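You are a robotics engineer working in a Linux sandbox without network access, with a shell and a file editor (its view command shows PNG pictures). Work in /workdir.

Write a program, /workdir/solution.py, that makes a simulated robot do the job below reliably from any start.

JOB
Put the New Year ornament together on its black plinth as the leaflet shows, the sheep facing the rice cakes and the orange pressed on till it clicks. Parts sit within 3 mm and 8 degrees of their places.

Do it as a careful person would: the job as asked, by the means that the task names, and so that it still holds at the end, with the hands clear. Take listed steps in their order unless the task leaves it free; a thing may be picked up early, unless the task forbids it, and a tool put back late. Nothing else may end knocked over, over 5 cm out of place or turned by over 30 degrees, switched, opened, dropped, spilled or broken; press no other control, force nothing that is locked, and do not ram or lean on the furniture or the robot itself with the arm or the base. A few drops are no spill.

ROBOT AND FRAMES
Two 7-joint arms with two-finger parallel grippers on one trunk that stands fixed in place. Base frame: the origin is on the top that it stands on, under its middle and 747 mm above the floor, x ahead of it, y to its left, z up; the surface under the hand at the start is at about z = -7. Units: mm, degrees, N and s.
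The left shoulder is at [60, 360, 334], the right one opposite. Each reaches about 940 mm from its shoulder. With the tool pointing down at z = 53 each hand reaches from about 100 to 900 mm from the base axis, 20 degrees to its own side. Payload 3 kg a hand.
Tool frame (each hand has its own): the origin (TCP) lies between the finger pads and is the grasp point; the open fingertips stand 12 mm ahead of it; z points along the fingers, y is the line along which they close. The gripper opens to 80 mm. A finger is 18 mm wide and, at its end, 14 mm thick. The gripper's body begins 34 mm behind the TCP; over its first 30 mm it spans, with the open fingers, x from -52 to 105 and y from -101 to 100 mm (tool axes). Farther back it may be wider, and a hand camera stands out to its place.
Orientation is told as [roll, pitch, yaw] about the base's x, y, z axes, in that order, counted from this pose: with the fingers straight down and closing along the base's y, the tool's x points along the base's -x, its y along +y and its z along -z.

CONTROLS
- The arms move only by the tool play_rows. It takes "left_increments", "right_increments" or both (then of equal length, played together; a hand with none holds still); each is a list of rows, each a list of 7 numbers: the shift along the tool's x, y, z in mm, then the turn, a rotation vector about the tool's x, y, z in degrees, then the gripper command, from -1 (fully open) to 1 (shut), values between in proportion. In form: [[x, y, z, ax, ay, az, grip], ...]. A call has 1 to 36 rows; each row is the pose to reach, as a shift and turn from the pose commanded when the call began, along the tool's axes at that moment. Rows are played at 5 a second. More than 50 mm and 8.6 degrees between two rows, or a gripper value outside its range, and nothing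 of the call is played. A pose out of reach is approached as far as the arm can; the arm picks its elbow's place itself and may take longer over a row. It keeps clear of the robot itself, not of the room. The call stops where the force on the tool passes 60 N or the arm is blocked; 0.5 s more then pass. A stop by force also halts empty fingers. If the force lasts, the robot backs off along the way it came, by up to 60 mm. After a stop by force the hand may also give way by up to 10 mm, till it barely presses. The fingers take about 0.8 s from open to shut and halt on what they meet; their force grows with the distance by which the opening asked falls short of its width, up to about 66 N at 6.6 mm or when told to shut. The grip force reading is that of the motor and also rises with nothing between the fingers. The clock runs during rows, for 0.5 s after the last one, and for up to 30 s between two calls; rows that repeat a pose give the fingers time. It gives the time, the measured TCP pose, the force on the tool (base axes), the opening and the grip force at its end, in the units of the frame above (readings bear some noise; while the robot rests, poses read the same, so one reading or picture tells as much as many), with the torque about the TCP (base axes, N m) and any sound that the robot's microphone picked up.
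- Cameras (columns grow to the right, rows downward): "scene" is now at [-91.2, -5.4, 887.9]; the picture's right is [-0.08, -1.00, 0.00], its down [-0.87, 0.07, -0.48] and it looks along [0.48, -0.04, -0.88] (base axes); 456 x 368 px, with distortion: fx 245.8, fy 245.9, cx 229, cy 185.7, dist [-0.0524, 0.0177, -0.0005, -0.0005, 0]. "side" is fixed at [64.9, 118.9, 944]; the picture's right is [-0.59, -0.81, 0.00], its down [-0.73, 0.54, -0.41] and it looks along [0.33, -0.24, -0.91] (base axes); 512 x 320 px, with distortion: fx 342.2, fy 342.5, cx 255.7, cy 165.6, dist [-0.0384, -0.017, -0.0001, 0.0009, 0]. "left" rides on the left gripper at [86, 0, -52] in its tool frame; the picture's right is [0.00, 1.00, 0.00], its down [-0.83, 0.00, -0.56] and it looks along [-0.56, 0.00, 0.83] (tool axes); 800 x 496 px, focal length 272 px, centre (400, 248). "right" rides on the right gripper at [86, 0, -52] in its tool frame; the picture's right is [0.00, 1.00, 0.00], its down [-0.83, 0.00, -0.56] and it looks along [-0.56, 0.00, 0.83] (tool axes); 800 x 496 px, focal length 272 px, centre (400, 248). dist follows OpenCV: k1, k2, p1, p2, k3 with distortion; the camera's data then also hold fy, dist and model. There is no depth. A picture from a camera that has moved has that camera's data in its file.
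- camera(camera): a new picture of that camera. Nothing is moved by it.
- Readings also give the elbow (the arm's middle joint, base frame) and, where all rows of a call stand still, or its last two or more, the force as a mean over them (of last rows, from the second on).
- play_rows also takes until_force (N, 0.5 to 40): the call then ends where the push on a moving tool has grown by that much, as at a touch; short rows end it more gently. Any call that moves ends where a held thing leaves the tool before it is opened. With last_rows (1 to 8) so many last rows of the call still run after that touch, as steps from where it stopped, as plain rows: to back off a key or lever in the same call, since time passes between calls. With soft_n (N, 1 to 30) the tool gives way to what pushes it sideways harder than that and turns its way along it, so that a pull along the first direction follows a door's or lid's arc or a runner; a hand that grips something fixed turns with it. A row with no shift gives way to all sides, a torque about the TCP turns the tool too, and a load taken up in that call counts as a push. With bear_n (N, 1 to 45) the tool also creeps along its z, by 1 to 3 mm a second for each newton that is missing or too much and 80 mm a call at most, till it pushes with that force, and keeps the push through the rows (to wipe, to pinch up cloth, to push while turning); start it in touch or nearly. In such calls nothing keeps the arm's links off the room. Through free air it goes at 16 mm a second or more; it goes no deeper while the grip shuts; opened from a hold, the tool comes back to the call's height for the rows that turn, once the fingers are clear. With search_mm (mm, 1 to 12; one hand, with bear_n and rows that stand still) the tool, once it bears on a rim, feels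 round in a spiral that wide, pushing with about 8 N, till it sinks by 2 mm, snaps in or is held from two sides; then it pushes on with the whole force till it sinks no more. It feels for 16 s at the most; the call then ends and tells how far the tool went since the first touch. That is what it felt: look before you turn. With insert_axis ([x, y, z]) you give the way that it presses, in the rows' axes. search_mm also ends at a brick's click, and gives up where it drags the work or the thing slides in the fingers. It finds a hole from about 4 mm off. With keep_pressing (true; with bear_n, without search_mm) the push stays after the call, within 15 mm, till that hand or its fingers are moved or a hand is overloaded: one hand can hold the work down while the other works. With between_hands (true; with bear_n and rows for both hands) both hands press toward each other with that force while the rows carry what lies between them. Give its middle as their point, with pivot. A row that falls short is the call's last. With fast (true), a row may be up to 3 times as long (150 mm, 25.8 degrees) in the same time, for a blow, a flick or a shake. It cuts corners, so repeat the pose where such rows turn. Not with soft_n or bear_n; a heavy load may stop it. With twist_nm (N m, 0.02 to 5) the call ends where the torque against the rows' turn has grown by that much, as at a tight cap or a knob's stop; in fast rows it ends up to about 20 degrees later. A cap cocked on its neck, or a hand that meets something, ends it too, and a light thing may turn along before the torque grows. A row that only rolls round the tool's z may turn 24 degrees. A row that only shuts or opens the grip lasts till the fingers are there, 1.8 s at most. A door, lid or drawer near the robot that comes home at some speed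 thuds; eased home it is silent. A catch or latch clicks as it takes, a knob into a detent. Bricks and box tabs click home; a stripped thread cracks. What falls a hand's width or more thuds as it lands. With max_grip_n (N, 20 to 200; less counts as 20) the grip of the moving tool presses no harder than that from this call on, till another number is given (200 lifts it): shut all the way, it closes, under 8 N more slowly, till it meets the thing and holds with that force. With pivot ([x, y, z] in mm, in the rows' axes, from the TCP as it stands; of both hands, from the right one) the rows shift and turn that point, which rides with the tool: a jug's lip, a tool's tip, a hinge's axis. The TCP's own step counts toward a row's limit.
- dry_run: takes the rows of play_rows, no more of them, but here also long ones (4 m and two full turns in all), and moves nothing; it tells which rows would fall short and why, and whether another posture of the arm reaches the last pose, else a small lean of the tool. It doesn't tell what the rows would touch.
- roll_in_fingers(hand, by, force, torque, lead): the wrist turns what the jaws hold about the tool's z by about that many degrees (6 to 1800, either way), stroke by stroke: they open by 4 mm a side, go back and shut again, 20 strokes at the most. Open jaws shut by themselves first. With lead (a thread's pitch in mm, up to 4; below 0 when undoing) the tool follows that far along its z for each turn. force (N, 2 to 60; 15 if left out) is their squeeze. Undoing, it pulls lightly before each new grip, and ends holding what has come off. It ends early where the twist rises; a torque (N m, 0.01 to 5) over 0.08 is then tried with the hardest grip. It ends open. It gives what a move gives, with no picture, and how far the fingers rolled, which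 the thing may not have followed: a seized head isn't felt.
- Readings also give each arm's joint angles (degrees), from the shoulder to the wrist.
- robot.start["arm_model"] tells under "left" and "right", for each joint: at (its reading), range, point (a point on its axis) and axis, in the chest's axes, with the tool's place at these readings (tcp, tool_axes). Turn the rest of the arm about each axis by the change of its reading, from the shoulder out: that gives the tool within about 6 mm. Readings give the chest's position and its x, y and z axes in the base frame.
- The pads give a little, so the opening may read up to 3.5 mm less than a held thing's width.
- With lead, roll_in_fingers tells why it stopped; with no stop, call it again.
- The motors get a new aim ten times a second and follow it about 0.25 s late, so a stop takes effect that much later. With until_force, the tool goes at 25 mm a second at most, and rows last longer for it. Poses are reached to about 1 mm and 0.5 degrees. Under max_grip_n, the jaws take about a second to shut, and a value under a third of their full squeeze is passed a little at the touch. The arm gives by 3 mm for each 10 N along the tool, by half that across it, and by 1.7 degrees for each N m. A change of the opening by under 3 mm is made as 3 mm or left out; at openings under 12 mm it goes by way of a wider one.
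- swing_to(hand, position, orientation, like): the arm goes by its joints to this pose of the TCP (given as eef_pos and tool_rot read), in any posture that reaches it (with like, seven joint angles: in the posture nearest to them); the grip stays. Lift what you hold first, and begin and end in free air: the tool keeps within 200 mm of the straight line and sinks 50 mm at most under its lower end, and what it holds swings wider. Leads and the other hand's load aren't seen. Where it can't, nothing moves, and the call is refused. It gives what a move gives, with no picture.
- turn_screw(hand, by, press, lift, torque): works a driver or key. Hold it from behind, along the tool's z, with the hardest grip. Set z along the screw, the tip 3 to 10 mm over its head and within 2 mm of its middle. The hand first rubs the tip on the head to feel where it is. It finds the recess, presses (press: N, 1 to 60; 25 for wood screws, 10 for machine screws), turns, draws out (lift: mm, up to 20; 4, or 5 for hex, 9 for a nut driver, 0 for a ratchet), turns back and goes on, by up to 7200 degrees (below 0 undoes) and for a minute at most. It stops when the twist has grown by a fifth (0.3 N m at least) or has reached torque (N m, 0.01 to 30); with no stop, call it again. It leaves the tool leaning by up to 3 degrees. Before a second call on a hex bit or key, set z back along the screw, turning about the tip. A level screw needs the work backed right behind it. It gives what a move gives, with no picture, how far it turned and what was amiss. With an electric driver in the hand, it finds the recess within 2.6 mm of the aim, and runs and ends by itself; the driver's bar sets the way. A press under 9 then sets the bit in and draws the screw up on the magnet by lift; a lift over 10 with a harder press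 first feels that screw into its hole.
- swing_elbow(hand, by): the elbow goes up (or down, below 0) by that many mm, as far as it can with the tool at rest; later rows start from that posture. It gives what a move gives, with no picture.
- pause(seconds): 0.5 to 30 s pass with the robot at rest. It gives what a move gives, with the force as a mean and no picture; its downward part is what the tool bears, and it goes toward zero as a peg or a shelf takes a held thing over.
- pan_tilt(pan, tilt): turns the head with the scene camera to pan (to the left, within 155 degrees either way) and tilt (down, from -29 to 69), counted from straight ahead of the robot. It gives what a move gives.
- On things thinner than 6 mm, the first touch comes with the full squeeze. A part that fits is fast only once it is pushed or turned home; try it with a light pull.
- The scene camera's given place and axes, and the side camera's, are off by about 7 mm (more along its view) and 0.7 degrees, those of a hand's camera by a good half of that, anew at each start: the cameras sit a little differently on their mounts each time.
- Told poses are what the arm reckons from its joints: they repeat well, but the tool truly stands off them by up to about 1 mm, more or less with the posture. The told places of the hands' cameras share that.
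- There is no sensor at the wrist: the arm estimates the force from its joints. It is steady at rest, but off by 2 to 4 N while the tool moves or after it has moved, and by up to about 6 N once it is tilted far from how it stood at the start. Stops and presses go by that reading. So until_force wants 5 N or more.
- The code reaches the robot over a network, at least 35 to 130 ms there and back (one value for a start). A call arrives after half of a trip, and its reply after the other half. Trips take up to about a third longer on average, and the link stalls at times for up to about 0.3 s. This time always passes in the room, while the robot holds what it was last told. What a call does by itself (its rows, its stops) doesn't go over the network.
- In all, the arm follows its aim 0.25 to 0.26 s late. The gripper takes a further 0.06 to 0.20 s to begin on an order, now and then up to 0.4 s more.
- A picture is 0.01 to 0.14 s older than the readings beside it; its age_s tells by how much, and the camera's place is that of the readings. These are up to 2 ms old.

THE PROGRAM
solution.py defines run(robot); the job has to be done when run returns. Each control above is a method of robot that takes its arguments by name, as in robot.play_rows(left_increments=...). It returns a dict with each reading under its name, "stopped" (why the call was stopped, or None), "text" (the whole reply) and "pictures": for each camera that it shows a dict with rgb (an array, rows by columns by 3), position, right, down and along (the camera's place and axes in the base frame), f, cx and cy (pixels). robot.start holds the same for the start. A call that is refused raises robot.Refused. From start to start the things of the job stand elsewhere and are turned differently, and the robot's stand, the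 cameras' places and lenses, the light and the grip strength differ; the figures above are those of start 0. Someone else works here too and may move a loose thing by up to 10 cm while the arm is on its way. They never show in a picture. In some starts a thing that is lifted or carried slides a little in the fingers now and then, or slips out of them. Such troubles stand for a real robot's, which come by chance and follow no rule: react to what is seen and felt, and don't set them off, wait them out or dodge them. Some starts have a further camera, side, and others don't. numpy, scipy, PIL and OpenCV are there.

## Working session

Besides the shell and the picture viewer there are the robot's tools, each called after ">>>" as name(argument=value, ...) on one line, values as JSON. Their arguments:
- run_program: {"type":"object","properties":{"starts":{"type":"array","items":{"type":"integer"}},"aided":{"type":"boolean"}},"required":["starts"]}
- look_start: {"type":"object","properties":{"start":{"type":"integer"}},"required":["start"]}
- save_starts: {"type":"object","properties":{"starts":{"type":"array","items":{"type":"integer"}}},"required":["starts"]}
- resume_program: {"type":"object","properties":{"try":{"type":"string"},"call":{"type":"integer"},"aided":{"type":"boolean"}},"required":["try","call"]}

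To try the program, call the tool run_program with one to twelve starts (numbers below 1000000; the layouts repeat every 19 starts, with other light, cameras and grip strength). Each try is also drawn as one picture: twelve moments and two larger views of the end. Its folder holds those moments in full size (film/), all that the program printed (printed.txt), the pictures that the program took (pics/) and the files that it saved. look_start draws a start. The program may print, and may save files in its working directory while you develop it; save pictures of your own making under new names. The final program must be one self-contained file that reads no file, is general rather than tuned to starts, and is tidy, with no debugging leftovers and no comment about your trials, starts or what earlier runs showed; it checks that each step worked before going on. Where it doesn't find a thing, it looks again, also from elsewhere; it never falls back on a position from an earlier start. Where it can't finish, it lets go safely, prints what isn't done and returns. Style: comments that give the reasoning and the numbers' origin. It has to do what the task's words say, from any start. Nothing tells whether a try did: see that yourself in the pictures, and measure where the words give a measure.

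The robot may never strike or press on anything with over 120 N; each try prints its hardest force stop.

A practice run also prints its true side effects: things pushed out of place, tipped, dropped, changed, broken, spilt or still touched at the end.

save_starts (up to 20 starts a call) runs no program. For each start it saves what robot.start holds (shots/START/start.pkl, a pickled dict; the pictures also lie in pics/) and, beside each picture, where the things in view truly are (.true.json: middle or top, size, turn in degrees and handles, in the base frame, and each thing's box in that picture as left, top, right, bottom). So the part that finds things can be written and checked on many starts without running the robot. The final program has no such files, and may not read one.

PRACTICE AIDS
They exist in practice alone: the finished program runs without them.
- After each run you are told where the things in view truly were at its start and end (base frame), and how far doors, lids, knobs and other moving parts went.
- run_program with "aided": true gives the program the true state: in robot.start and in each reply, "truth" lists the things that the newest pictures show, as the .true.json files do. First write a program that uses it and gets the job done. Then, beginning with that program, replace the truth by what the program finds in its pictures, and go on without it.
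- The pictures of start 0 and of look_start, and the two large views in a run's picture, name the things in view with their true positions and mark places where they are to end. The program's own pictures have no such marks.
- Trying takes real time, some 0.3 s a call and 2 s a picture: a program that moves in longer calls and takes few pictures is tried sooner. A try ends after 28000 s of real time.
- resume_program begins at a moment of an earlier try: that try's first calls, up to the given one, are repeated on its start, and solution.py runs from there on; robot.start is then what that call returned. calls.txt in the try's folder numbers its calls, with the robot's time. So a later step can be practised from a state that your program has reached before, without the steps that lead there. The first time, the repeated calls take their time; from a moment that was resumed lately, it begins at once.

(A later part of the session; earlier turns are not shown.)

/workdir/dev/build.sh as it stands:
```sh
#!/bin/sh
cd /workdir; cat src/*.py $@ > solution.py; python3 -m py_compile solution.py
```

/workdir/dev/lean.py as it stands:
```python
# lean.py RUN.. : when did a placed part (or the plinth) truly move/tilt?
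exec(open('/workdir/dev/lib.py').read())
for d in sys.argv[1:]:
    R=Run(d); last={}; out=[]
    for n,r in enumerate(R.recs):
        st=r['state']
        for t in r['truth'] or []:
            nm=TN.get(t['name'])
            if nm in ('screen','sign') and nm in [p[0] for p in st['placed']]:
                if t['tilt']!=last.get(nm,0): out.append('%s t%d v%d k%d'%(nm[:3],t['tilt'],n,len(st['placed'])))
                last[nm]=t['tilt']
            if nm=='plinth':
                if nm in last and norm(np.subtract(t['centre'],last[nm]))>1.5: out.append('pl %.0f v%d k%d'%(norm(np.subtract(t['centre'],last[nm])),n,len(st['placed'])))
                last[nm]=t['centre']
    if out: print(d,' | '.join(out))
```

```bash
cd /workdir; export OMP_NUM_THREADS=1 OPENBLAS_NUM_THREADS=1; dev/build.sh dev/trace.py && echo ok; df -h /workdir | tail -1; cat src/60_job.py
```

```text
ok
/dev/vda        252G  7.7G   74G  10% /


# ---------------------------------------------------------------- the job

HIGH = 365.0  # a swing that begins this high stays over the leaflet
BLIND = 185.0  # and at this height the hand is over any part, seen or not
ENTERED = 3.5  # a part that is this far below a socket's rim is past its chamfer
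# Where a part that met a rim is tried next, round by round. It is least sure along the tool's x, which the camera looks along.
MISSES = [[(0, 0), (1.2, 0), (-1.2, 0), (0, 1.2), (0, -1.2), (2.5, 0), (-2.5, 0)],
          [(0, 0), (2, 1.3), (-2, -1.3), (2, -1.3), (-2, 1.3)],
          [(0, 0), (4, 0), (-4, 0), (0, 2.4), (0, -2.4)]]
TRIES = 14  # looks, detours and tries for one step


def sits(step, errors):
    """Whether these measures, taken together, put a step's part well within the job's 3 mm and 8 degrees of its seat.
    No socket holds a bamboo's yaw, which a picture tells to about 3 degrees."""
    errors = [(error[:3, 3], turn_of(error)) for error in errors if error is not None]
    shift, turn = np.median(errors, 0) if errors else np.full((2, 3), np.inf)
    return norm(shift) < 2.4 and norm(turn[:2] if step.name in ROUND else turn) < (4.5 if step.name == 'bamboo' else 6)


class Job:
    def __init__(self, robot):
        self.robot, self.scene = robot, Scene()
        self.arms = [Arm(robot, side) for side in SIDE]
        self.busy = None  # the arm that is over the table
        self.tried = []  # the hands' poses at the grips that were tried in this step
        self.unsure = False  # whether something has gone wrong since the last look round
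        self.clicked = self.leaning = False  # whether the orange has clicked, and whether the screen leans in its slot
        self.touches = collections.Counter()  # how often each of those two was pressed or righted in its place

    # ---- getting about

    def rise(self, arm):
        """Take the hand up from among the things, and upright if there is room for that."""
        if arm.pose[2, 3] > HIGH - 10:
            return
        planner, (x, y, _) = Planner(self.scene, leeway=1.5), arm.pose[:3, 3] - arm.shoulder
        bearing, out = np.clip(np.degrees(np.arctan2(y, x)), -50, 50), np.clip(np.hypot(x, y), 380, 560)
        above = raised(arm.pose, HIGH - arm.pose[2, 3])
        spot = (*(arm.shoulder + carry(spin(bearing), (out, 0, 0)))[:2], HIGH)
        goals = [tool_pose(spot, unfold(above)[3] + turn) for turn in (0, 45, -45)] + [frame(spot - above[:3, 3]) @ above]
        for goal in goals:
            way = planner.route(arm, arm.joints, arm.pose, goal, arm.gap, arm.held)
            if way and arm.gets_along(way[0]):
                return arm.travel(*way[0])
        # Hemmed in: straight up as far as the robot lets it, and once it is over everything, away from the robot.
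        arm.play(line(arm.pose, above))
        if BLIND < arm.pose[2, 3] < HIGH - 10:
            arm.play(line(arm.pose, frame((330 - arm.pose[0, 3], -arm.pose[1, 3] / 2, 0)) @ arm.pose))
            arm.play(line(arm.pose, raised(arm.pose, HIGH - arm.pose[2, 3])))

    def park(self):
        if self.busy:
            self.rise(self.busy)
            self.busy.swing(PARKED)
            self.busy = None

    def employ(self, arm, joints):
        """Bring that arm over the table, with the other out of its way."""
        self.rise(arm) if self.busy is arm else self.park()
        self.busy = arm
        arm.swing(joints)

    def way_to(self, arm, goal, lowest=0.0):
        """The legs of a way to that pose, or None. An empty hand may first swing to a fresh posture."""
        planner = Planner(self.scene)
        for joints in [None] * (self.busy is arm) + ([] if arm.held else list(planner.postures(arm, goal))):
            if joints is not None:
                if not planner.route(arm, joints, arm.model.forward(joints)[0], goal, OPEN, None, lowest):
                    continue
                self.employ(arm, joints)
            way = planner.route(arm, arm.joints, arm.pose, goal, OPEN, arm.held, lowest)
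            if way and arm.gets_along(way[0]):
                return way[0]

    def approach(self, arm, legs):
        """Follow a route, making sure before the way down that nothing there has been moved."""
        arm.travel(*legs[:2])
        view, held = arm.look(), arm.held
        if held and self.watch_held(arm, view) and norm(arm.held.middle - held.middle) > 15:
            raise Trouble(f'the {held.name} has slid in the fingers')
        for thing in self.recheck([view]):
            raise Trouble(f'the {thing.name} has been moved')
        arm.travel(legs[2])

    # ---- looking

    def look_at(self, arm, target, distance, yaw=0.0, pitch=34.0):
        """A picture of the target, from farther off if need be, or None where the arm can't get there.
        At this pitch the camera looks straight down."""
        pose = spin(yaw) @ frame(turn=(0, pitch, 0)) @ DOWN
        for way in distance, distance + 100:
            pose[:3, 3] = np.array((*target[:2], self.scene.table + 20)) - pose[:3, :3] @ (CAMERA + way * SIGHT)
            legs = self.way_to(arm, pose, BLIND)
            if legs:
                arm.travel(legs[0])
                arm.opening = arm.opening if arm.held else OPEN
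                arm.travel(*legs[1:])
                return arm.look()

    def sweep(self, arm, places, distance):
        """Pictures from over these places, which are told for the left arm and mirrored for the right."""
        views = [self.look_at(arm, (x, y * SIDE[arm.side]), distance) for x, y in places]
        return [view for view in views if view]

    def handiest(self, place):
        return min(self.arms, key=lambda arm: stretch_cost(arm, tool_pose((*place[:2], 200))) - 0.3 * (arm is self.busy))

    def calibrate(self, arm, calibration):
        """Find the plinth with this hand's camera, and measure it from several sides."""
        scene = self.scene
        for attempt in range(5):
            arm.mount_error = np.eye(4)
            views = self.sweep(arm, [(370 - 25 * attempt, 200 - 25 * attempt), (370 - 25 * attempt, -30)], 400)
            scene.leaflet = scene.leaflet or scene.find('leaflet', scene.chart(views, ((450, 0), (350, 450)), 6), (-150, -30))[1]
            scene.plinth = scene.find('plinth', scene.chart(views, ((340, 0), (240, 340)), 4))[1]
            for turn, pitch, distance in (0, 34, 270), (-85, 0, 230), (0, 0, 230), (85, 0, 230):
                views.append(self.look_at(arm, scene.plinth.middle, distance, turn + (10 * attempt - 45) * SIDE[arm.side], pitch))
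            plinth = calibration.add([view for view in views if view], scene.plinth.pose)
            if plinth:
                scene.resize(calibration.unknowns[0])
                scene.plinth, scene.table = plinth, plinth.pose[2, 3]
                return
        raise Trouble('the plinth was not found')

    def survey(self):
        """Find the leaflet, the plinth and the parts."""
        scene, calibration, overview = self.scene, Calibration(), []
        for arm in self.arms:
            arm.move(raised(arm.pose, max(0, HIGH - arm.pose[2, 3])))
        for arm in self.arms:
            arm.swing(PARKED)
        for arm in self.arms:
            self.calibrate(arm, calibration)
            overview += self.sweep(arm, [(340, 30), (400, 200), (400, 380)], 300)
        scene.leaflet = scene.settle(scene.grounded(scene.leaflet), overview, [])[1]
        scene.find_missing(overview)
        if scene.missing():
            self.search_table(0)

    def search_table(self, attempt):
        """Look all over the table for missing parts, from other places at each attempt."""
        places = [(x + 25 * (attempt % 3), y + 40 * (attempt % 4)) for x, y in ((260, -20), (400, 0), (440, 180), (400, 380))]
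        views = [view for arm in sorted(self.arms, key=lambda arm: arm is not self.busy) for view in self.sweep(arm, places, 280)]
        self.recheck(views)
        self.scene.find_missing(views)

    def look_round(self):
        """After a mishap: see what has changed round the hand, and find again what is missing there."""
        scene, arm = self.scene, self.busy or self.arms[0]
        near = np.clip(arm.pose[:2, 3], (200, -480), (560, 480))
        attitude = (unfold(arm.pose)[3], 10) if arm.held else (0, 34)  # what is held isn't swung about
        arm = arm if arm.held else self.handiest(near)
        views = [self.look_at(arm, near + shift, 300, *attitude) for shift in ((0, 60), (0, -60), (-50, 0))]
        views = [view for view in views if view]
        self.recheck(views)
        if views and not arm.held:
            scene.find_missing(views, (near, (230, 230)))
        self.unsure = bool(arm.held) and len(scene.missing()) > 1  # that has to wait till the hand is empty

    def recheck(self, views):
        """Follow the plinth if it has been moved, and forget what the pictures show to be gone from its place."""
        scene, gone = self.scene, []
        for thing in [scene.plinth] + scene.trays + scene.loose:
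            others = scene.others(thing)
            seeing = [view for view in views if view.shows(view.project(thing.middle), 15) and norm(view.pose[:3, 3] - thing.middle) < 400]
            score, shown = support(thing, seeing, others)
            if shown > 60 and score < DOUBTED:
                score, seen = scene.pin_down(thing, seeing, others)
                if score > SURE:
                    scene.move_plinth(seen.pose) if thing is scene.plinth else setattr(thing, 'pose', seen.pose)
                elif score < FOUND:
                    gone.append(thing)
        if scene.plinth in gone:
            score, plinth = scene.find('plinth', scene.chart(views, (scene.plinth.middle[:2], (240, 240)), 4))
            if score > FOUND:
                scene.move_plinth(plinth.pose)
        scene.trays = [tray for tray in scene.trays if tray not in gone]
        scene.loose = [part for part in scene.loose if part not in gone]
        return gone

    def watch_held(self, arm, view, felt=()):
        """Measure how the part sits in the fingers; it may have slid down between the pads, or turned there.
        Among many guesses one may fit by chance, so a slide has to fit clearly better, unless it was felt too."""
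        others, part, view.held = self.scene.others(), arm.held, []
        down = -arm.pose[2, :3] * (1, 0, 1)

        def fitted(ways, turns, slack, reach, along=down, hold=arm.holds[-1]):
            guesses = [part.at(arm.pose @ frame(np.multiply(along, way), turn) @ hold) for way in ways for turn in turns]
            return best_fit(guesses, [view], slack, reach, others, arm.pose)

        straight, snug, loose = [(0, 0, 0)], (0.8, 0.7, 0.7, 0.7, 1, 1.5), (1, 0.7, 2, 1.5, 1.5, 1.5)
        room = carry(arm.pose @ arm.holds[-1], part.shape.corners)[:, 2].max() - fingertips(arm.pose, arm.gap)
        score, seen = fitted([0], straight, snug, 5)
        slides = [(0.02, fitted(felt, straight, loose, 6))] if felt else []
        slides += [(CHANCE, fitted([0], straight, snug, 5, hold=hold)) for hold in arm.holds[-3:-1]]  # in case a slide was none
        slides.append((0.1, fitted(np.arange(3, np.clip(room, 4, 36), 4), straight, loose, 6)))
        if part.name in ('bamboo', 'orange') or room < 12:  # the pads don't square these
            slides.append((CLEARLY, fitted([0], [(tilt, 0, 0) for tilt in (-4, 4, -11, 11)], (0.8, 0.7, 0.7, 3, 1, 1.5), 5)))
        if part.name == 'screen' and felt:  # it is seen edge on, so a fit hardly moves it lengthwise
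            slides.append((CLEARLY, fitted((-4.5, -3, -1.5, 1.5, 3, 4.5), straight, snug, 5, (1, 0, 0))))
        if score < SURE:
            turns = [(0, turn, 0) for turn in (-10, 10, -22, 22)]
            slides.append((max(0.15, 0.45 - score), fitted((0, 5, 11), turns, (3, 0.7, 3, 1, 6, 2), 8)))
        unmoved, shown = seen, support(seen, [view], others)[1]
        for gain, (slid_score, slid) in slides:
            # A guess that hides much of its outline behind the fingers has proved so much less.
            slid_score = DOUBTED + (slid_score - DOUBTED) * min(1, 1.3 * support(slid, [view], others)[1] / (shown + 1))
            if slid_score > max(score + gain, FOUND):
                score, seen = slid_score, slid
        arm.held, view.held = seen.at(inv(arm.pose) @ seen.pose), [seen]
        if seen is not unmoved:
            arm.holds.append(arm.held.pose)
        self.scene.backs[part.name] = seen.pose[:3, 1]
        return score

    def watch_plinth(self, view, step):
        """Measure the plinth, which is light and may have been nudged. The fit may tilt it a little to take up
        the camera's errors, so it is levelled again about the place where the step's part enters."""
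        scene = self.scene
        score, plinth = scene.pin_down(scene.grounded(scene.plinth), [view], scene.others(scene.plinth), 8)
        if score > FOUND:
            entry = (step.seat + step.depth * UP) * scene.scale
            scene.move_plinth(frame(carry(plinth.pose, entry)) @ spin(heading(plinth.pose)) @ frame(-entry))
        return score

    def misfit(self, step, view):
        """How that step's part stands off its seat in a picture, or None if it isn't seen there."""
        scene, part = self.scene, self.scene.placed[step]
        self.watch_plinth(view, step)
        leans, yaws = (0, -3.5, 3.5) if step.name in RACKS else [0], (0, -15, 15, -30, 30) if step.name == 'bamboo' else [0]
        guesses = [part.at(part.pose @ frame(turn=(lean, 0, yaw))) for lean in leans for yaw in yaws]
        score, seen = best_fit(guesses, [view], (0.7, 0.7, 2, 3, 3, 12), 5, scene.others(part), part.pose, CHANCE)
        twisted = step.name == 'bamboo' and scene.best_twin(seen, [view], scene.others(part))[0] > score + CLEARLY
        return inv(part.pose) @ seen.pose if score > FOUND and not twisted else None

    def front_view(self, turn):
        """A picture of the ornament, taken that many degrees round from its front."""
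        plinth = self.scene.plinth
        return self.look_at(self.handiest(plinth.middle), plinth.middle, 250, heading(plinth.pose) + 90 + turn, 0)

    def verify(self, step, views):
        """Make sure that a part sits in its place, looking from other sides while that is in doubt.
        If it doesn't, it counts as loose again: on its socket's rim, or somewhere yet to be found."""
        scene, views, errors = self.scene, list(views), [self.misfit(step, view) for view in views]
        further = filter(None, map(self.front_view, (0, 60, -60)))
        while not sits(step, errors) and (view := next(further, None)):
            self.recheck([view])
            views.append(view)
            errors.append(self.misfit(step, view))
        if sits(step, errors):
            if step.name == 'screen':
                self.leaning = min(angle_between(error[:3, 2], UP) for error in errors if error is not None) > 1.6
            return
        part = scene.placed.pop(step)
< truncated lines 260-265 >
...ble(f'the {step.name} does not sit in its place')

    # ---- handling

    def fetch(self, part, goals, depth, askew=False):
        """Take a part in a grip that gets it to one of the goals; False if there is no such grip."""
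        picks = Planner(self.scene, part).picks(self.arms, part, goals, depth, self.tried, askew=askew)
        for pick in itertools.islice(picks, 8):
            self.employ(pick.arm, pick.joints)
            if pick.arm.gets_along(pick.legs + pick.rest):
                self.tried.append((pick.arm, pick.tool))
                self.take(part, pick)
                return True
        return False

    def take(self, part, pick):
        """Grip a part and lift it."""
        scene, arm, grip = self.scene, pick.arm, pick.grip
        arm.opening = pick.opening
        self.approach(arm, pick.legs)
        scene.loose.remove(part)  # whatever goes wrong from here on, it has to be found anew
        views = []
        for way in 30, 25:
            views.append(arm.look())
            score, seen = scene.pin_down(part, views, scene.others(), 4)
            if min(score, support(seen, views[-1:], scene.others())[0] + 0.1) < FOUND or norm(seen.middle - part.middle) > 8:
                raise Trouble(f'the {part.name} is not where it was')
            if scene.best_twin(seen, views, scene.others())[0] > score + CLEARLY:
                raise Trouble(f'the {part.name} is turned another way than it seemed')
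            tool = seen.pose @ inv(part.pose) @ pick.tool
            arm.move(backed(tool, way), 20)
        if arm.feel(tool, step=3) < 3:
            arm.grip(0)
        if arm.opening or not grip.width - 5 < arm.gap < pick.opening - SPARE + 2:  # the pads give by up to 3.5 mm
            self.let_go(arm)
            raise Trouble(f'the fingers did not get round the {part.name}')
        # The pads centre the part and square it; what the hand is off in their plane remains.
        error = inv(arm.pose) @ tool
        arm.holds = [frame(error[:3, 3] * (1, 0, 1), turn_of(error) * (0, 1, 0)) @ inv(grip.pose)]
        arm.held, arm.width = part.at(arm.holds[0]), arm.gap
        arm.move(scene.lifted(arm.pose, part), 8)
        self.watch_held(arm, arm.look())
        if apart(inv(arm.held.pose), grip.pose)[0] > (10 if part.name == 'screen' else 4.5):  # too little hold is left
            if self.set_down(arm, tool @ inv(grip.pose), max((arm.pose @ arm.held.pose - seen.pose)[2, 3] - 6, 0)):
                raise Trouble(f'the {part.name} slid in the fingers as it was lifted')

    def let_go(self, arm):
        arm.held = None
        arm.grip(arm.opening or arm.gap + 1 + RELEASE)
        arm.move(backed(arm.pose, HOVER), 15)

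    def bring(self, arm, goals, depth):
        """Carry the held part to over one of the goals, by way of another posture if need be.
        Gives that goal, or None if there is no way in this grip."""
        planner, grip = Planner(self.scene, leeway=1.5), Grip(inv(arm.held.pose), arm.gap + 1, 0)
        options = planner.placings(arm, arm.held, grip, goals, depth)
        for joints in [None] + [joints for _, goal in options[:2] for joints in planner.postures(arm, goal @ grip.pose)]:
            if joints is not None:
                if not any(planner.carries(arm, joints, arm.model.forward(joints)[0], arm.held, grip, options, depth)):
                    continue
                self.employ(arm, joints)
            for goal, legs, rest in planner.carries(arm, arm.joints, arm.pose, arm.held, grip, options, depth):
                if arm.gets_along(legs + rest):
                    self.approach(arm, legs)
                    return goal

    def aim(self, arm, step, goal):
        """Line the held part up just over its socket, with both in one picture so that the camera's errors
        cancel. Gives the goal as it is seen now, or None if the way has to be planned anew."""
        scene = self.scene
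        offset, planned = inv(scene.seat(step)) @ goal, goal @ inv(arm.held.pose)
        for closer in True, False:
            view = arm.look()
            self.watch_held(arm, view)
            if self.watch_plinth(view, step) < DOUBTED:
                raise Trouble('the plinth is not where it was')
            goal = scene.seat(step) @ offset
            tool = goal @ inv(arm.held.pose)
            way, turn = apart(tool, planned)
            if way > 8 or turn > 4:
                return None
            if closer:
                arm.feel(raised(tool, step.depth * scene.scale + 6), step=4)
        return goal

    def lower(self, arm, goal, depth, misses=MISSES[0]):
        """Let the held part down into a socket that deep; True if it went in. Where it meets the rim, a round part
        is rubbed about on it. That would turn any other in the fingers, so those are tried a little to each side."""
        name, start, entered = arm.held.name, arm.pose, max(depth - ENTERED, 3)

        def short():
            return (arm.pose @ arm.held.pose - goal)[2, 3]

        for x, y in misses[:1] if name in ROUND else misses:
            tool = frame(carry(spin(unfold(start)[3]), (x, y, 0))) @ goal @ inv(arm.held.pose)
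            if apart(tool, start)[1] > 5:  # it has turned in the fingers, and the hand may not have room to follow
                break
            arm.place(raised(tool, np.clip(depth + 2, short() - 6, short())))
            arm.feel(raised(tool, -1.5))
            if short() > 2.5:  # it may have slid down in the fingers, and so be at the bottom or on the rim
                self.watch_held(arm, arm.look(), [way for way in (short(), short() - depth) if way > 2.5])
            if name in ROUND and short() > entered:
                arm.search(4)
            if 2 < short() < entered:  # it is in, but rubs
                arm.feel(raised(arm.pose, -short() - 3), 18)
            if short() < (4 if name in RACKS else entered):  # a board that is barely in would topple
                return True
            arm.move(raised(arm.pose, max(depth - short(), 0) + 4), 5)
        return False

    def press(self, arm, forces):
        """Push down with each of these forces till the orange clicks; the stop comes some 8 N late."""
        for force in forces:
            if not arm.clicked:
                arm.feel(raised(arm.pose, -5 - 0.4 * force), force)  # the arm gives by 0.3 mm a newton
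        self.clicked = arm.clicked

    def reach_over(self, step, height, yaws, gap):
        """Bring an empty hand over a part that is in its place, and make sure that it still is. Gives the arm and
        a pose at that height on the part where there is room for the hand with that gap."""
        part = self.scene.placed[step]
        planner, stances = Planner(self.scene, part), [tool_pose((0, 0, height), yaw) for yaw in yaws]
        options = [(planner.stance_cost(part.pose @ stance, gap, part) + stretch_cost(arm, part.pose @ stance), arm, stance)
                   for arm in self.arms for stance in stances]
        for _, arm, stance in sorted((option for option in options if option[0] < np.inf), key=lambda option: option[0]):
            legs = self.way_to(arm, raised(part.pose @ stance, 50))
            if legs:
                self.approach(arm, legs)
                if sits(step, [self.misfit(step, arm.look())]):
                    return arm, part.pose @ stance
                self.verify(step, [])
        raise Trouble(f'no hand gets over the {step.name}')

    def press_from_above(self, step):
        """The click takes up to 42 N, which is more than a grip passes on; so push with the shut fingertips."""
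        arm, tool = self.reach_over(step, self.scene.shapes[step.name].corners[:, 2].max() + 12, range(0, 360, 30), 0)
        arm.clicked = False
        arm.grip(0)
        arm.place(raised(tool, 8))
        arm.feel(raised(tool, -4))
        self.press(arm, (25, 40, 40))
        arm.move(raised(arm.pose, HOVER), 15)
        arm.grip(OPEN)
        self.verify(step, [arm.look()])

    def straighten(self, step):
        """A jolt tips the screen against the side of its slot, which takes its middle 4 mm off. A pinch rights it."""
        arm, tool = self.reach_over(step, 106 * self.scene.scale, (0, 180), 34)
        arm.grip(34)
        if arm.feel(tool, step=3) < 3:
            arm.place(tool)
            arm.grip(0)
        self.let_go(arm)
        self.verify(step, [arm.look()])

    def insert(self, arm, step):
        """Put the held part into its socket or on the peg and let go; or set it down if that fails in this grip."""
        scene, part, depth = self.scene, arm.held, step.depth * self.scene.scale
        arm.clicked = False
        for misses in MISSES:
            goal = self.bring(arm, scene.goals(step), depth)
            if goal is None:
                break
            try:
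                goal = self.aim(arm, step, goal)
                if goal is None or not self.lower(arm, goal, depth, misses):
                    continue
                if step.name == 'orange':
                    self.press(arm, [22])
            except Slip as slip:  # from right over its place, it may well have dropped into it
                print(slip)
            scene.placed[step] = part.at(scene.seat(step))
            self.let_go(arm)
            return self.verify(step, [arm.look()])
        known = list(scene.loose)
        self.put_down(arm, scene.seat(step))
        scene.loose = [other for other in scene.loose if other in known]  # it may have been seen wrongly
        raise Trouble(f'the {step.name} would not go in from this grip')

    def set_down(self, arm, goal, depth):
        """Lower the held part to a resting place right under it and let go; False if something is in the way."""
        scene, part = self.scene, arm.held.at(goal)
        arm.feel(raised(goal @ inv(arm.held.pose), depth + 6), step=4)
        if not self.lower(arm, goal, depth):
            return False
        self.let_go(arm)
        score, seen = scene.pin_down(part, [arm.look()], scene.others())
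        if score > FOUND and goal[2, 2] > 0.95:
            scene.loose.append(seen)
        else:  # it may have rolled or toppled
            self.unsure = True
        return True

    def put_down(self, arm, seat, goals=None):
        """Carry the held part to one of the goals and set it down, or else wherever this grip allows."""
        scene, depth = self.scene, RACK_DEPTH * self.scene.scale
        anywhere = Planner(scene).waypoints(arm.held.at(arm.pose @ arm.held.pose), seat)
        for goals in itertools.chain([goals] if goals else [], anywhere):
            goal = self.bring(arm, goals, depth)
            if goal is not None:
                view = arm.look()
                self.watch_held(arm, view)
                for tray in scene.trays:
                    if tray.name == arm.held.name + ' tray':  # a rack has to be hit to a millimetre
                        seen = scene.grounded(scene.pin_down(tray, [view], scene.others(tray), 4)[1])
                        goal, tray.pose = seen.pose @ inv(tray.pose) @ goal, seen.pose
                if self.set_down(arm, goal, depth):
                    return
        raise Trouble(f'there is no place to set the {arm.held.name} down')

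    # ---- the steps

    def is_done(self, step):
        amiss = {'screen': self.leaning, 'orange': not self.clicked}.get(step.name)
        return step in self.scene.placed and not (amiss and self.touches[step] < 4)

    def advance(self, step, attempt):
        """Do the next thing that a step needs: find its part, make it fit to be taken, put it in, or touch it up."""
        scene, arm, seat = self.scene, self.busy, self.scene.seat(step)
        if step in scene.placed:
            self.touches[step] += 1
            return self.straighten(step) if step.name == 'screen' else self.press_from_above(step)
        if arm and arm.held:
            return self.insert(arm, step) if arm.held.name == step.name else self.put_down(arm, seat)
        parts = [part for part in scene.loose if part.name == step.name]
        for part in parts:
            if self.fetch(part, scene.goals(step), step.depth * scene.scale):
                return self.insert(self.busy, step)
        for part in parts:
            for other, goals in Planner(scene, part).detours(self.arms, part, step):
                if self.fetch(other, goals, RACK_DEPTH * scene.scale, askew=True):
                    return self.put_down(self.busy, seat, goals)
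        scene.loose = [part for part in scene.loose if part not in parts]  # they may have been seen wrongly
        self.search_table(attempt)

    def do(self, step):
        """One step of the leaflet, taken up again from how things are after any mishap."""
        self.tried = []
        for attempt in range(TRIES):
            try:
                if self.unsure:
                    self.look_round()
                self.advance(step, attempt)
            except (Trouble, self.robot.Refused) as trouble:
                print(f'{step.name}: {trouble}')
                self.unsure = True
            if self.is_done(step):
                return
        raise Trouble(f'the {step.name} could not be put in its place')

    def inspect(self):
        """See that no later step has upset an earlier one; True if all is well. The clicked orange holds the cakes."""
        views = [view for view in map(self.front_view, (35, -35)) if view]
        self.recheck(views)
        for step in STEPS:
            if step.name not in ROUND:
                self.verify(step, views)
        return all(map(self.is_done, STEPS))

    def assemble(self):
        self.survey()
        for _ in range(5):
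            for step in STEPS:
                if not self.is_done(step):
                    self.do(step)
            try:
                if self.inspect():
                    return
            except (Trouble, self.robot.Refused) as trouble:
                print(f'Inspection: {trouble}')
                self.unsure = True
        raise Trouble('the ornament did not pass the inspection')

    def finish(self):
        """Leave with empty hands, clear of the work."""
        arm = self.busy
        try:
            if arm and arm.held:
                self.put_down(arm, self.scene.plinth.pose)
        except Trouble:
            if arm.held:
                arm.feel(raised(arm.pose, self.scene.table - arm.pose[2, 3]))
                self.let_go(arm)
        self.park()


def run(robot):
    job, faults = Job(robot), []
    for stage in job.assemble, job.finish:
        try:
            stage()
        except Exception as error:  # whatever it was, the hands have to let go safely
            faults.append(str(error))
    faults += [f'the {step.name} is not in its place' for step in STEPS if step not in job.scene.placed]
    if not job.clicked:
        faults.append('the orange was not heard to click')
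    print('Not done: ' + '; '.join(faults) if faults else 'The ornament is together.')
```

>>> run_program(starts=[51,52,53,54,55,56,57,58,59,60,61,62], aided=true)

```text
start 51: the program ran to its end; ended at 626 s after 405 calls; force stops 0; side effects: none; picture: runs/022_start51/film.png
truly, at the start (base frame, mm): ornament plinth middle [299.0, -70.0, 44.0], turned -145.0 degrees; large rice cake middle [293.0, 112.0, 10.0], turned -89.0 degrees; small rice cake middle [294.0, -326.0, 8.0], turned -95.0 degrees; gold screen middle [402.0, -399.0, 56.0], turned -95.0 degrees; bamboo decoration middle [331.0, 275.0, 33.0], turned 3.0 degrees; bamboo decoration middle [398.0, -224.0, 33.0], turned 62.0 degrees; greeting sign middle [387.0, 114.0, 30.0], turned -89.0 degrees; clay sheep middle [268.0, -406.0, 18.0], turned -171.0 degrees; wooden orange middle [397.0, 191.0, 10.0], turned -105.0 degrees; ornament leaflet middle [565.0, -66.0, 125.0], turned -88.0 degrees; yuzu soap middle [658.0, 438.0, 4.0], turned -89.0 degrees; blue t-shirt middle [459.0, 430.0, 4.0], its own corners (two of the hem, then the upper outer ends) [[579.0, 455.0, 4.0], [580.0, 389.0, 1.0], [489.0, 358.0, 2.0], [490.0, 503.0, 4.0]], the middle of its top edge [584.0, 433.0, 0.0], 27% lying open; gold screen board middle [340.0, -374.0, 5.0], turned -95.0 degrees; rice cake board middle [337.0, 153.0, 5.0], turned -89.0 degrees
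truly, at the end (base frame, mm): ornament plinth middle [299.0, -70.0, 44.0], turned -145.0 degrees; large rice cake middle [292.0, -60.0, 56.0], turned -97.0 degrees; small rice cake middle [293.0, -60.0, 76.0], turned 159.0 degrees; gold screen middle [330.0, -113.0, 69.0], turned -144.0 degrees; bamboo decoration middle [247.0, -139.0, 52.0], turned -146.0 degrees; bamboo decoration middle [382.0, -43.0, 52.0], turned -142.0 degrees; greeting sign middle [340.0, 7.0, 44.0], turned -145.0 degrees; clay sheep middle [216.0, -81.0, 32.0], turned -145.0 degrees; wooden orange middle [292.0, -60.0, 98.0], turned -25.0 degrees
The ornament is together.

start 52: the program ran to its end; ended at 591 s after 408 calls; force stops 0; side effects: none; picture: runs/022_start52/film.png
truly, at the start (base frame, mm): 
truly, at the end (base frame, mm): ornament plinth middle [268.0, -16.0, 44.0], turned -177.0 degrees; large rice cake middle [268.0, -4.0, 55.0], turned -100.0 degrees; small rice cake middle [267.0, -5.0, 74.0], turned 145.0 degrees; gold screen middle [271.0, -66.0, 68.0], turned -177.0 degrees; bamboo decoration middle [193.0, -44.0, 52.0], turned -177.0 degrees; bamboo decoration middle [346.0, -36.0, 52.0], turned -175.0 degrees; greeting sign middle [338.0, 25.0, 44.0], turned -178.0 degrees; clay sheep middle [197.0, 17.0, 33.0], turned -177.0 degrees; wooden orange middle [268.0, -5.0, 95.0], turned -111.0 degrees
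The ornament is together.

start 53: the program ran to its end; ended at 590 s after 392 calls; force stops 0; side effects: none; picture: runs/022_start53/film.png
truly, at the start (base frame, mm): ornament plinth middle [273.0, 44.0, 50.0], turned -3.0 degrees; large rice cake middle [392.0, 205.0, 16.0], turned -1.0 degrees; small rice cake middle [304.0, -303.0, 14.0], turned -1.0 degrees; gold screen middle [370.0, -190.0, 61.0], turned -1.0 degrees; bamboo decoration middle [465.0, 285.0, 38.0], turned -149.0 degrees; bamboo decoration middle [455.0, -259.0, 38.0], turned -81.0 degrees; greeting sign middle [393.0, 299.0, 36.0], turned -1.0 degrees; clay sheep middle [232.0, -178.0, 18.0], turned -63.0 degrees; wooden orange middle [245.0, 309.0, 10.0], turned -76.0 degrees; ornament leaflet middle [575.0, 21.0, 131.0], turned -94.0 degrees; blue t-shirt middle [482.0, 507.0, 10.0], its own corners (two of the hem, then the upper outer ends) [[602.0, 529.0, 10.0], [601.0, 462.0, 7.0], [510.0, 433.0, 8.0], [515.0, 579.0, 10.0]], the middle of its top edge [606.0, 506.0, 6.0], 27% lying open; yuzu soap middle [681.0, 508.0, 10.0], turned -91.0 degrees; gold screen board middle [349.0, -254.0, 10.0], turned -1.0 degrees; rice cake board middle [353.0, 250.0, 10.0], turned -1.0 degrees
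truly, at the end (base frame, mm): ornament plinth middle [273.0, 44.0, 50.0], turned -3.0 degrees; large rice cake middle [273.0, 31.0, 61.0], turned 13.0 degrees; small rice cake middle [273.0, 31.0, 82.0], turned 144.0 degrees; gold screen middle [275.0, 97.0, 75.0], turned -3.0 degrees; bamboo decoration middle [357.0, 66.0, 58.0], turned -5.0 degrees; bamboo decoration middle [192.0, 73.0, 58.0], turned -1.0 degrees; greeting sign middle [194.0, 8.0, 50.0], turned -2.0 degrees; clay sheep middle [346.0, 1.0, 38.0], turned -3.0 degrees; wooden orange middle [273.0, 32.0, 104.0], turned -148.0 degrees
small cake: the small cake is not where it was
The ornament is together.

start 54: the program ran to its end; ended at 516 s after 354 calls; force stops 0; side effects: none; picture: runs/022_start54/film.png
truly, at the start (base frame, mm): ornament plinth middle [285.0, 115.0, 41.0], turned 17.0 degrees; large rice cake middle [319.0, 306.0, 9.0], turned -108.0 degrees; small rice cake middle [212.0, -63.0, 7.0], turned -109.0 degrees; gold screen middle [294.0, -154.0, 51.0], turned -109.0 degrees; bamboo decoration middle [418.0, 443.0, 30.0], turned -96.0 degrees; bamboo decoration middle [176.0, -221.0, 30.0], turned 171.0 degrees; greeting sign middle [403.0, 279.0, 28.0], turned -108.0 degrees; clay sheep middle [253.0, -114.0, 17.0], turned -56.0 degrees; wooden orange middle [496.0, 345.0, 4.0], turned -174.0 degrees; ornament leaflet middle [543.0, 74.0, 125.0], turned -107.0 degrees; rice cake board middle [370.0, 329.0, 3.0], turned -108.0 degrees; blue t-shirt middle [569.0, 565.0, 3.0], its own corners (two of the hem, then the upper outer ends) [[692.0, 558.0, 4.0], [675.0, 493.0, 1.0], [579.0, 487.0, 2.0], [618.0, 627.0, 4.0]], the middle of its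 top edge [690.0, 535.0, 0.0], 27% lying open
truly, at the end (base frame, mm): ornament plinth middle [285.0, 116.0, 41.0], turned 17.0 degrees; large rice cake middle [289.0, 105.0, 51.0], turned 30.0 degrees; small rice cake middle [288.0, 105.0, 71.0], turned 67.0 degrees; gold screen middle [271.0, 163.0, 64.0], turned 17.0 degrees; bamboo decoration middle [204.0, 116.0, 48.0], turned 18.0 degrees; bamboo decoration middle [352.0, 162.0, 48.0], turned 16.0 degrees; greeting sign middle [227.0, 59.0, 41.0], turned 17.0 degrees; clay sheep middle [363.0, 101.0, 30.0], turned 17.0 degrees; wooden orange middle [288.0, 105.0, 91.0], turned 142.0 degrees
The ornament is together.

start 55: the program ran to its end; ended at 648 s after 426 calls; force stops 0; side effects: none; picture: runs/022_start55/film.png
truly, at the start (base frame, mm): 
truly, at the end (base frame, mm): ornament plinth middle [310.0, -102.0, 46.0], turned 113.0 degrees; large rice cake middle [321.0, -97.0, 57.0], turned 169.0 degrees; small rice cake middle [321.0, -97.0, 77.0], turned -21.0 degrees; gold screen middle [263.0, -122.0, 70.0], turned 113.0 degrees; bamboo decoration middle [256.0, -39.0, 54.0], turned 112.0 degrees; bamboo decoration middle [319.0, -185.0, 54.0], turned 115.0 degrees; greeting sign middle [375.0, -156.0, 46.0], turned 112.0 degrees; clay sheep middle [317.0, -20.0, 34.0], turned 113.0 degrees; wooden orange middle [321.0, -97.0, 98.0], turned -28.0 degrees
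large cake: the large cake is not where it was
The ornament is together.

start 56: the program ran to its end; ended at 504 s after 363 calls; force stops 0; side effects: none; picture: runs/022_start56/film.png
truly, at the start (base frame, mm): ornament plinth middle [294.0, -125.0, 50.0], turned 103.0 degrees; large rice cake middle [265.0, 87.0, 17.0], turned -89.0 degrees; small rice cake middle [368.0, -343.0, 15.0], turned -85.0 degrees; gold screen middle [484.0, -396.0, 61.0], turned -85.0 degrees; bamboo decoration middle [194.0, 181.0, 39.0], turned 112.0 degrees; bamboo decoration middle [367.0, -399.0, 44.0], turned 140.0 degrees; greeting sign middle [357.0, 88.0, 36.0], turned -89.0 degrees; clay sheep middle [439.0, -443.0, 25.0], turned 31.0 degrees; wooden orange middle [301.0, 172.0, 17.0], turned 170.0 degrees; ornament leaflet middle [577.0, -70.0, 132.0], turned -77.0 degrees; gold screen board middle [420.0, -382.0, 11.0], turned -85.0 degrees; rice cake board middle [308.0, 126.0, 11.0], turned -89.0 degrees; yuzu soap middle [569.0, 450.0, 29.0], turned 109.0 degrees; blue t-shirt middle [375.0, 403.0, 11.0], its own corners (two of the hem, then the upper outer ends) [[487.0, 452.0, 11.0], [502.0, 387.0, 8.0], [419.0, 338.0, 9.0], [391.0, 480.0, 11.0]], the middle of its top edge [496.0, 431.0, 7.0], 27% lying open
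truly, at the end (base frame, mm): ornament plinth middle [294.0, -125.0, 50.0], turned 103.0 degrees; large rice cake middle [306.0, -122.0, 61.0], turned -172.0 degrees; small rice cake middle [306.0, -123.0, 81.0], turned -25.0 degrees; gold screen middle [243.0, -136.0, 75.0], turned 102.0 degrees; bamboo decoration middle [288.0, -209.0, 58.0], turned 102.0 degrees; bamboo decoration middle [252.0, -52.0, 58.0], turned 102.0 degrees; greeting sign middle [349.0, -190.0, 50.0], turned 103.0 degrees; clay sheep middle [316.0, -45.0, 38.0], turned 102.0 degrees; wooden orange middle [306.0, -122.0, 102.0], turned 177.0 degrees
The ornament is together.

start 57: the program ran to its end; ended at 551 s after 382 calls; force stops 0; side effects: none; picture: runs/022_start57/film.png
truly, at the start (base frame, mm): ornament plinth middle [352.0, -97.0, 42.0], turned 7.0 degrees; large rice cake middle [294.0, 104.0, 9.0], turned -81.0 degrees; small rice cake middle [356.0, -311.0, 8.0], turned -81.0 degrees; gold screen middle [472.0, -355.0, 53.0], turned -81.0 degrees; bamboo decoration middle [381.0, 53.0, 31.0], turned 26.0 degrees; bamboo decoration middle [520.0, -327.0, 31.0], turned -40.0 degrees; greeting sign middle [383.0, 118.0, 29.0], turned -81.0 degrees; clay sheep middle [445.0, -211.0, 12.0], turned -40.0 degrees; wooden orange middle [253.0, 240.0, 4.0], turned 164.0 degrees; gold screen board middle [409.0, -346.0, 4.0], turned -81.0 degrees; yuzu soap middle [611.0, 456.0, 12.0], turned -81.0 degrees; ornament leaflet middle [593.0, -62.0, 126.0], turned -82.0 degrees; blue t-shirt middle [415.0, 420.0, 4.0], its own corners (two of the hem, then the upper outer ends) [[529.0, 462.0, 4.0], [540.0, 397.0, 1.0], [455.0, 353.0, 2.0], [435.0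, 497.0, 4.0]], the middle of its top edge [537.0, 441.0, 0.0], 27% lying open; rice cake board middle [330.0, 148.0, 4.0], turned -81.0 degrees
truly, at the end (base frame, mm): ornament plinth middle [352.0, -97.0, 42.0], turned 7.0 degrees; large rice cake middle [354.0, -108.0, 53.0], turned -70.0 degrees; small rice cake middle [354.0, -109.0, 72.0], turned -119.0 degrees; gold screen middle [346.0, -47.0, 66.0], turned 7.0 degrees; bamboo decoration middle [272.0, -83.0, 50.0], turned 6.0 degrees; bamboo decoration middle [427.0, -63.0, 50.0], turned 8.0 degrees; greeting sign middle [285.0, -145.0, 42.0], turned 7.0 degrees; clay sheep middle [427.0, -126.0, 31.0], turned 7.0 degrees; wooden orange middle [354.0, -109.0, 93.0], turned -170.0 degrees
large cake: the large cake is not where it was
The ornament is together.

start 58: the program ran to its end; ended at 599 s after 406 calls; force stops 0; side effects: none; picture: runs/022_start58/film.png
truly, at the start (base frame, mm): ornament plinth middle [216.0, 79.0, 49.0], turned 108.0 degrees; large rice cake middle [253.0, 262.0, 15.0], turned -80.0 degrees; small rice cake middle [308.0, -135.0, 13.0], turned -84.0 degrees; gold screen middle [428.0, -187.0, 60.0], turned -84.0 degrees; bamboo decoration middle [292.0, 415.0, 37.0], turned 133.0 degrees; bamboo decoration middle [485.0, -222.0, 37.0], turned -58.0 degrees; greeting sign middle [345.0, 279.0, 35.0], turned -80.0 degrees; clay sheep middle [374.0, -138.0, 23.0], turned 100.0 degrees; wooden orange middle [321.0, 206.0, 9.0], turned 6.0 degrees; ornament leaflet middle [553.0, 100.0, 130.0], turned -82.0 degrees; blue t-shirt middle [368.0, 582.0, 9.0], its own corners (two of the hem, then the upper outer ends) [[482.0, 627.0,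 9.0], [493.0, 561.0, 6.0], [409.0, 516.0, 7.0], [386.0, 659.0, 9.0]], the middle of its top edge [490.0, 606.0, 5.0], 27% lying open; rice cake board middle [289.0, 309.0, 9.0], turned -80.0 degrees; yuzu soap middle [563.0, 622.0, 9.0], turned -80.0 degrees; gold screen board middle [362.0, -174.0, 9.0], turned -84.0 degrees
truly, at the end (base frame, mm): ornament plinth middle [216.0, 79.0, 49.0], turned 108.0 degrees; large rice cake middle [227.0, 83.0, 60.0], turned 32.0 degrees; small rice cake middle [227.0, 83.0, 81.0], turned -17.0 degrees; gold screen middle [165.0, 62.0, 74.0], turned 108.0 degrees; bamboo decoration middle [166.0, 149.0, 57.0], turned 106.0 degrees; bamboo decoration middle [217.0, -7.0, 57.0], turned 110.0 degrees; greeting sign middle [278.0, 18.0, 49.0], turned 108.0 degrees; clay sheep middle [230.0, 162.0, 37.0], turned 108.0 degrees; wooden orange middle [227.0, 83.0, 103.0], turned 91.0 degrees
The ornament is together.

start 59: the program ran to its end; ended at 660 s after 427 calls; force stops 0; side effects: none; picture: runs/022_start59/film.png
truly, at the start (base frame, mm): ornament plinth middle [288.0, -88.0, 44.0], turned 165.0 degrees; large rice cake middle [312.0, 132.0, 10.0], turned -105.0 degrees; small rice cake middle [262.0, -328.0, 8.0], turned -77.0 degrees; gold screen middle [385.0, -365.0, 55.0], turned -77.0 degrees; bamboo decoration middle [258.0, 258.0, 33.0], turned 109.0 degrees; bamboo decoration middle [472.0, -494.0, 9.0], turned 10.0 degrees; greeting sign middle [402.0, 108.0, 30.0], turned -105.0 degrees; clay sheep middle [293.0, -253.0, 13.0], turned 52.0 degrees; wooden orange middle [346.0, 56.0, 5.0], turned 48.0 degrees; ornament leaflet middle [571.0, -103.0, 126.0], turned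 -93.0 degrees; gold screen board middle [319.0, -360.0, 5.0], turned -77.0 degrees; yuzu soap middle [703.0, 400.0, 5.0], turned -93.0 degrees; blue t-shirt middle [504.0, 406.0, 4.0], its own corners (two of the hem, then the upper outer ends) [[625.0, 424.0, 5.0], [621.0, 357.0, 2.0], [529.0, 332.0, 3.0], [539.0, 477.0, 5.0]], the middle of its top edge [628.0, 401.0, 1.0], 27% lying open; rice cake board middle [365.0, 158.0, 5.0], turned -105.0 degrees
truly, at the end (base frame, mm): ornament plinth middle [289.0, -88.0, 44.0], turned 165.0 degrees; large rice cake middle [292.0, -77.0, 55.0], turned 143.0 degrees; small rice cake middle [292.0, -77.0, 76.0], turned 137.0 degrees; gold screen middle [275.0, -139.0, 69.0], turned 165.0 degrees; bamboo decoration middle [360.0, -134.0, 52.0], turned 167.0 degrees; bamboo decoration middle [204.0, -92.0, 52.0], turned 163.0 degrees; greeting sign middle [373.0, -70.0, 44.0], turned 165.0 degrees; clay sheep middle [228.0, -31.0, 32.0], turned 165.0 degrees; wooden orange middle [292.0, -77.0, 97.0], turned 53.0 degrees
bamboo: the bamboo is turned another way than it seemed
The ornament is together.

start 60: the program ran to its end; ended at 583 s after 374 calls; force stops 0; side effects: none; picture: runs/022_start60/film.png
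truly, at the start (base frame, mm): ornament plinth middle [265.0, -60.0, 43.0], turned -150.0 degrees; large rice cake middle [236.0, 191.0, 10.0], turned -85.0 degrees; small rice cake middle [267.0, -226.0, 8.0], turned -85.0 degrees; gold screen middle [383.0, -279.0, 54.0], turned -85.0 degrees; bamboo decoration middle [240.0, 125.0, 32.0], turned -6.0 degrees; bamboo decoration middle [300.0, -310.0, 38.0], turned 163.0 degrees; greeting sign middle [327.0, 199.0, 30.0], turned -85.0 degrees; clay sheep middle [317.0, -366.0, 13.0], turned -3.0 degrees; wooden orange middle [300.0, 131.0, 5.0], turned 171.0 degrees; ornament leaflet middle [520.0, -70.0, 126.0], turned -86.0 degrees; yuzu soap middle [577.0, 520.0, 6.0], turned -85.0 degrees; blue t-shirt middle [379.0, 498.0, 5.0], its own corners (two of the hem, then the upper outer ends) [[497.0, 532.0, 5.0], [502.0, 466.0, 2.0], [414.0, 428.0, 3.0], [404.0, 573.0, 5.0]], the middle of its top edge [503.0, 510.0, 1.0], 27% lying open; rice cake board middle [276.0, 233.0, 5.0], turned -85.0 degrees; gold screen board middle [319.0, -265.0, 5.0], turned -85.0 degrees
truly, at the end (base frame, mm): ornament plinth middle [265.0, -60.0, 43.0], turned -150.0 degrees; large rice cake middle [260.0, -50.0, 54.0], turned -90.0 degrees; small rice cake middle [259.0, -51.0, 75.0], turned -96.0 degrees; gold screen middle [290.0, -106.0, 68.0], turned -150.0 degrees; bamboo decoration middle [347.0, -43.0, 51.0], turned -149.0 degrees; bamboo decoration middle [208.0, -122.0, 51.0], turned -153.0 degrees; greeting sign middle [311.0, 10.0, 43.0], turned -150.0 degrees; clay sheep middle [184.0, -62.0, 32.0], turned -150.0 degrees; wooden orange middle [259.0, -50.0, 96.0], turned 18.0 degrees
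The ornament is together.

start 61: the program ran to its end; ended at 511 s after 354 calls; force stops 0; side effects: none; picture: runs/022_start61/film.png
truly, at the start (base frame, mm): ornament plinth middle [318.0, 1.0, 47.0], turned 164.0 degrees; large rice cake middle [335.0, 158.0, 14.0], turned -98.0 degrees; small rice cake middle [249.0, -276.0, 12.0], turned -86.0 degrees; gold screen middle [361.0, -331.0, 57.0], turned -86.0 degrees; bamboo decoration middle [298.0, 304.0, 35.0], turned -76.0 degrees; bamboo decoration middle [315.0, -359.0, 41.0], turned -33.0 degrees; greeting sign middle [424.0, 145.0, 33.0], turned -98.0 degrees; clay sheep middle [229.0, -389.0, 22.0], turned 8.0 degrees; wooden orange middle [507.0, 255.0, 9.0], turned 15.0 degrees; ornament leaflet middle [569.0, -64.0, 130.0], turned -101.0 degrees; blue t-shirt middle [544.0, 423.0, 9.0], its own corners (two of the hem, then the upper outer ends) [[667.0, 429.0, 9.0], [657.0, 363.0, 6.0], [563.0, 347.0, 7.0], [587.0, 491.0, 9.0]], the middle of its top edge [668.0, 406.0, 5.0], 27% lying open; yuzu soap middle [742.0, 399.0, 27.0], turned 85.0 degrees; rice cake board middle [383.0, 189.0, 9.0], turned -98.0 degrees; gold screen board middle [299.0, -316.0, 9.0], turned -86.0 degrees
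truly, at the end (base frame, mm): ornament plinth middle [317.0, 1.0, 47.0], turned 164.0 degrees; large rice cake middle [320.0, 12.0, 57.0], turned 144.0 degrees; small rice cake middle [321.0, 13.0, 77.0], turned 22.0 degrees; gold screen middle [304.0, -48.0, 71.0], turned 164.0 degrees; bamboo decoration middle [235.0, 0.0, 54.0], turned 163.0 degrees; bamboo decoration middle [386.0, -43.0, 54.0], turned 162.0 degrees; greeting sign middle [399.0, 18.0, 47.0], turned 164.0 degrees; clay sheep middle [260.0, 57.0, 35.0], turned 164.0 degrees; wooden orange middle [320.0, 12.0, 98.0], turned 82.0 degrees
The ornament is together.

start 62: the program ran to its end; ended at 530 s after 350 calls; force stops 0; side effects: none; picture: runs/022_start62/film.png
truly, at the start (base frame, mm): ornament plinth middle [290.0, -69.0, 50.0], turned -36.0 degrees; large rice cake middle [231.0, 174.0, 16.0], turned -75.0 degrees; small rice cake middle [341.0, -281.0, 14.0], turned -73.0 degrees; gold screen middle [467.0, -309.0, 61.0], turned -73.0 degrees; bamboo decoration middle [259.0, 98.0, 38.0], turned -4.0 degrees; bamboo decoration middle [419.0, -360.0, 44.0], turned 95.0 degrees; greeting sign middle [321.0, 198.0, 36.0], turned -75.0 degrees; clay sheep middle [412.0, -305.0, 24.0], turned 22.0 degrees; wooden orange middle [371.0, 301.0, 11.0], turned 82.0 degrees; ornament leaflet middle [545.0, 35.0, 131.0], turned -75.0 degrees; gold screen board middle [401.0, -309.0, 11.0], turned -73.0 degrees; yuzu soap middle [516.0, 538.0, 12.0], turned -75.0 degrees
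truly, at the end (base frame, mm): ornament plinth middle [289.0, -70.0, 50.0], turned -37.0 degrees; large rice cake middle [283.0, -79.0, 61.0], turned -84.0 degrees; small rice cake middle [282.0, -79.0, 82.0], turned 7.0 degrees; gold screen middle [321.0, -27.0, 75.0], turned -37.0 degrees; bamboo decoration middle [370.0, -98.0, 58.0], turned -38.0 degrees; bamboo decoration middle [240.0, -1.0, 58.0], turned -36.0 degrees; greeting sign middle [204.0, -55.0, 50.0], turned -37.0 degrees; clay sheep middle [325.0, -145.0, 38.0], turned -37.0 degrees; wooden orange middle [282.0, -79.0, 103.0], turned 116.0 degrees
The ornament is together.
```

```bash
cd /workdir; export OMP_NUM_THREADS=1 OPENBLAS_NUM_THREADS=1; python3 dev/score.py runs/022_* 2>&1 | tail -20; python3 dev/lean.py runs/022_* 2>&1 | tail -14 | cut -c1-220; cat dev/score.py
```

```text
Traceback (most recent call last):
  File "/workdir/dev/score.py", line 4, in <module>
    R=Run(d); T={}
  File "<string>", line 69, in __init__
FileNotFoundError: [Errno 2] No such file or directory: '/workdir/runs/runs/022_start51/views.pkl'
Traceback (most recent call last):
  File "/workdir/dev/lean.py", line 4, in <module>
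    R=Run(d); last={}; out=[]
  File "<string>", line 69, in __init__
FileNotFoundError: [Errno 2] No such file or directory: '/workdir/runs/runs/022_start51/views.pkl'
# final errors from the last views' truth (aided runs)
exec(open('/workdir/dev/lib.py').read())
for d in sys.argv[1:]:
    R=Run(d); T={}
    for r in R.recs[-6:]:
        for n in set(TN.get(t['name']) for t in r['truth'] or []):
            c=[t for t in r['truth'] if TN.get(t['name'])==n]
            if len(c)>=len(T.get(n,[])): T[n]=c
    p=T['plinth'][0]; s=p['size'][0]/220; P=frame((*p['centre'][:2],p['foot_top_z'][0]))@spin(p['yaw']); out=[]
    for st in STEPS:
        g=P@frame(np.multiply(st.seat,s)); t=min(T[st.name],key=lambda t:norm(t['centre']-g[:3,3])); e=carry(inv(g),(*t['centre'][:2],t['foot_top_z'][0]))
        if st.name=='sheep': e[0]+=3.3*s
        out.append('%s %.1f/%.0f/%s%s'%(st.name[:3],norm(e[:2]),e[2],'' if st.name in ROUND else 'y%.0f'%wrap(t['yaw']-p['yaw']),'t%d'%t['tilt'] if t['tilt'] else ''))
    print(d,' '.join(out))
```

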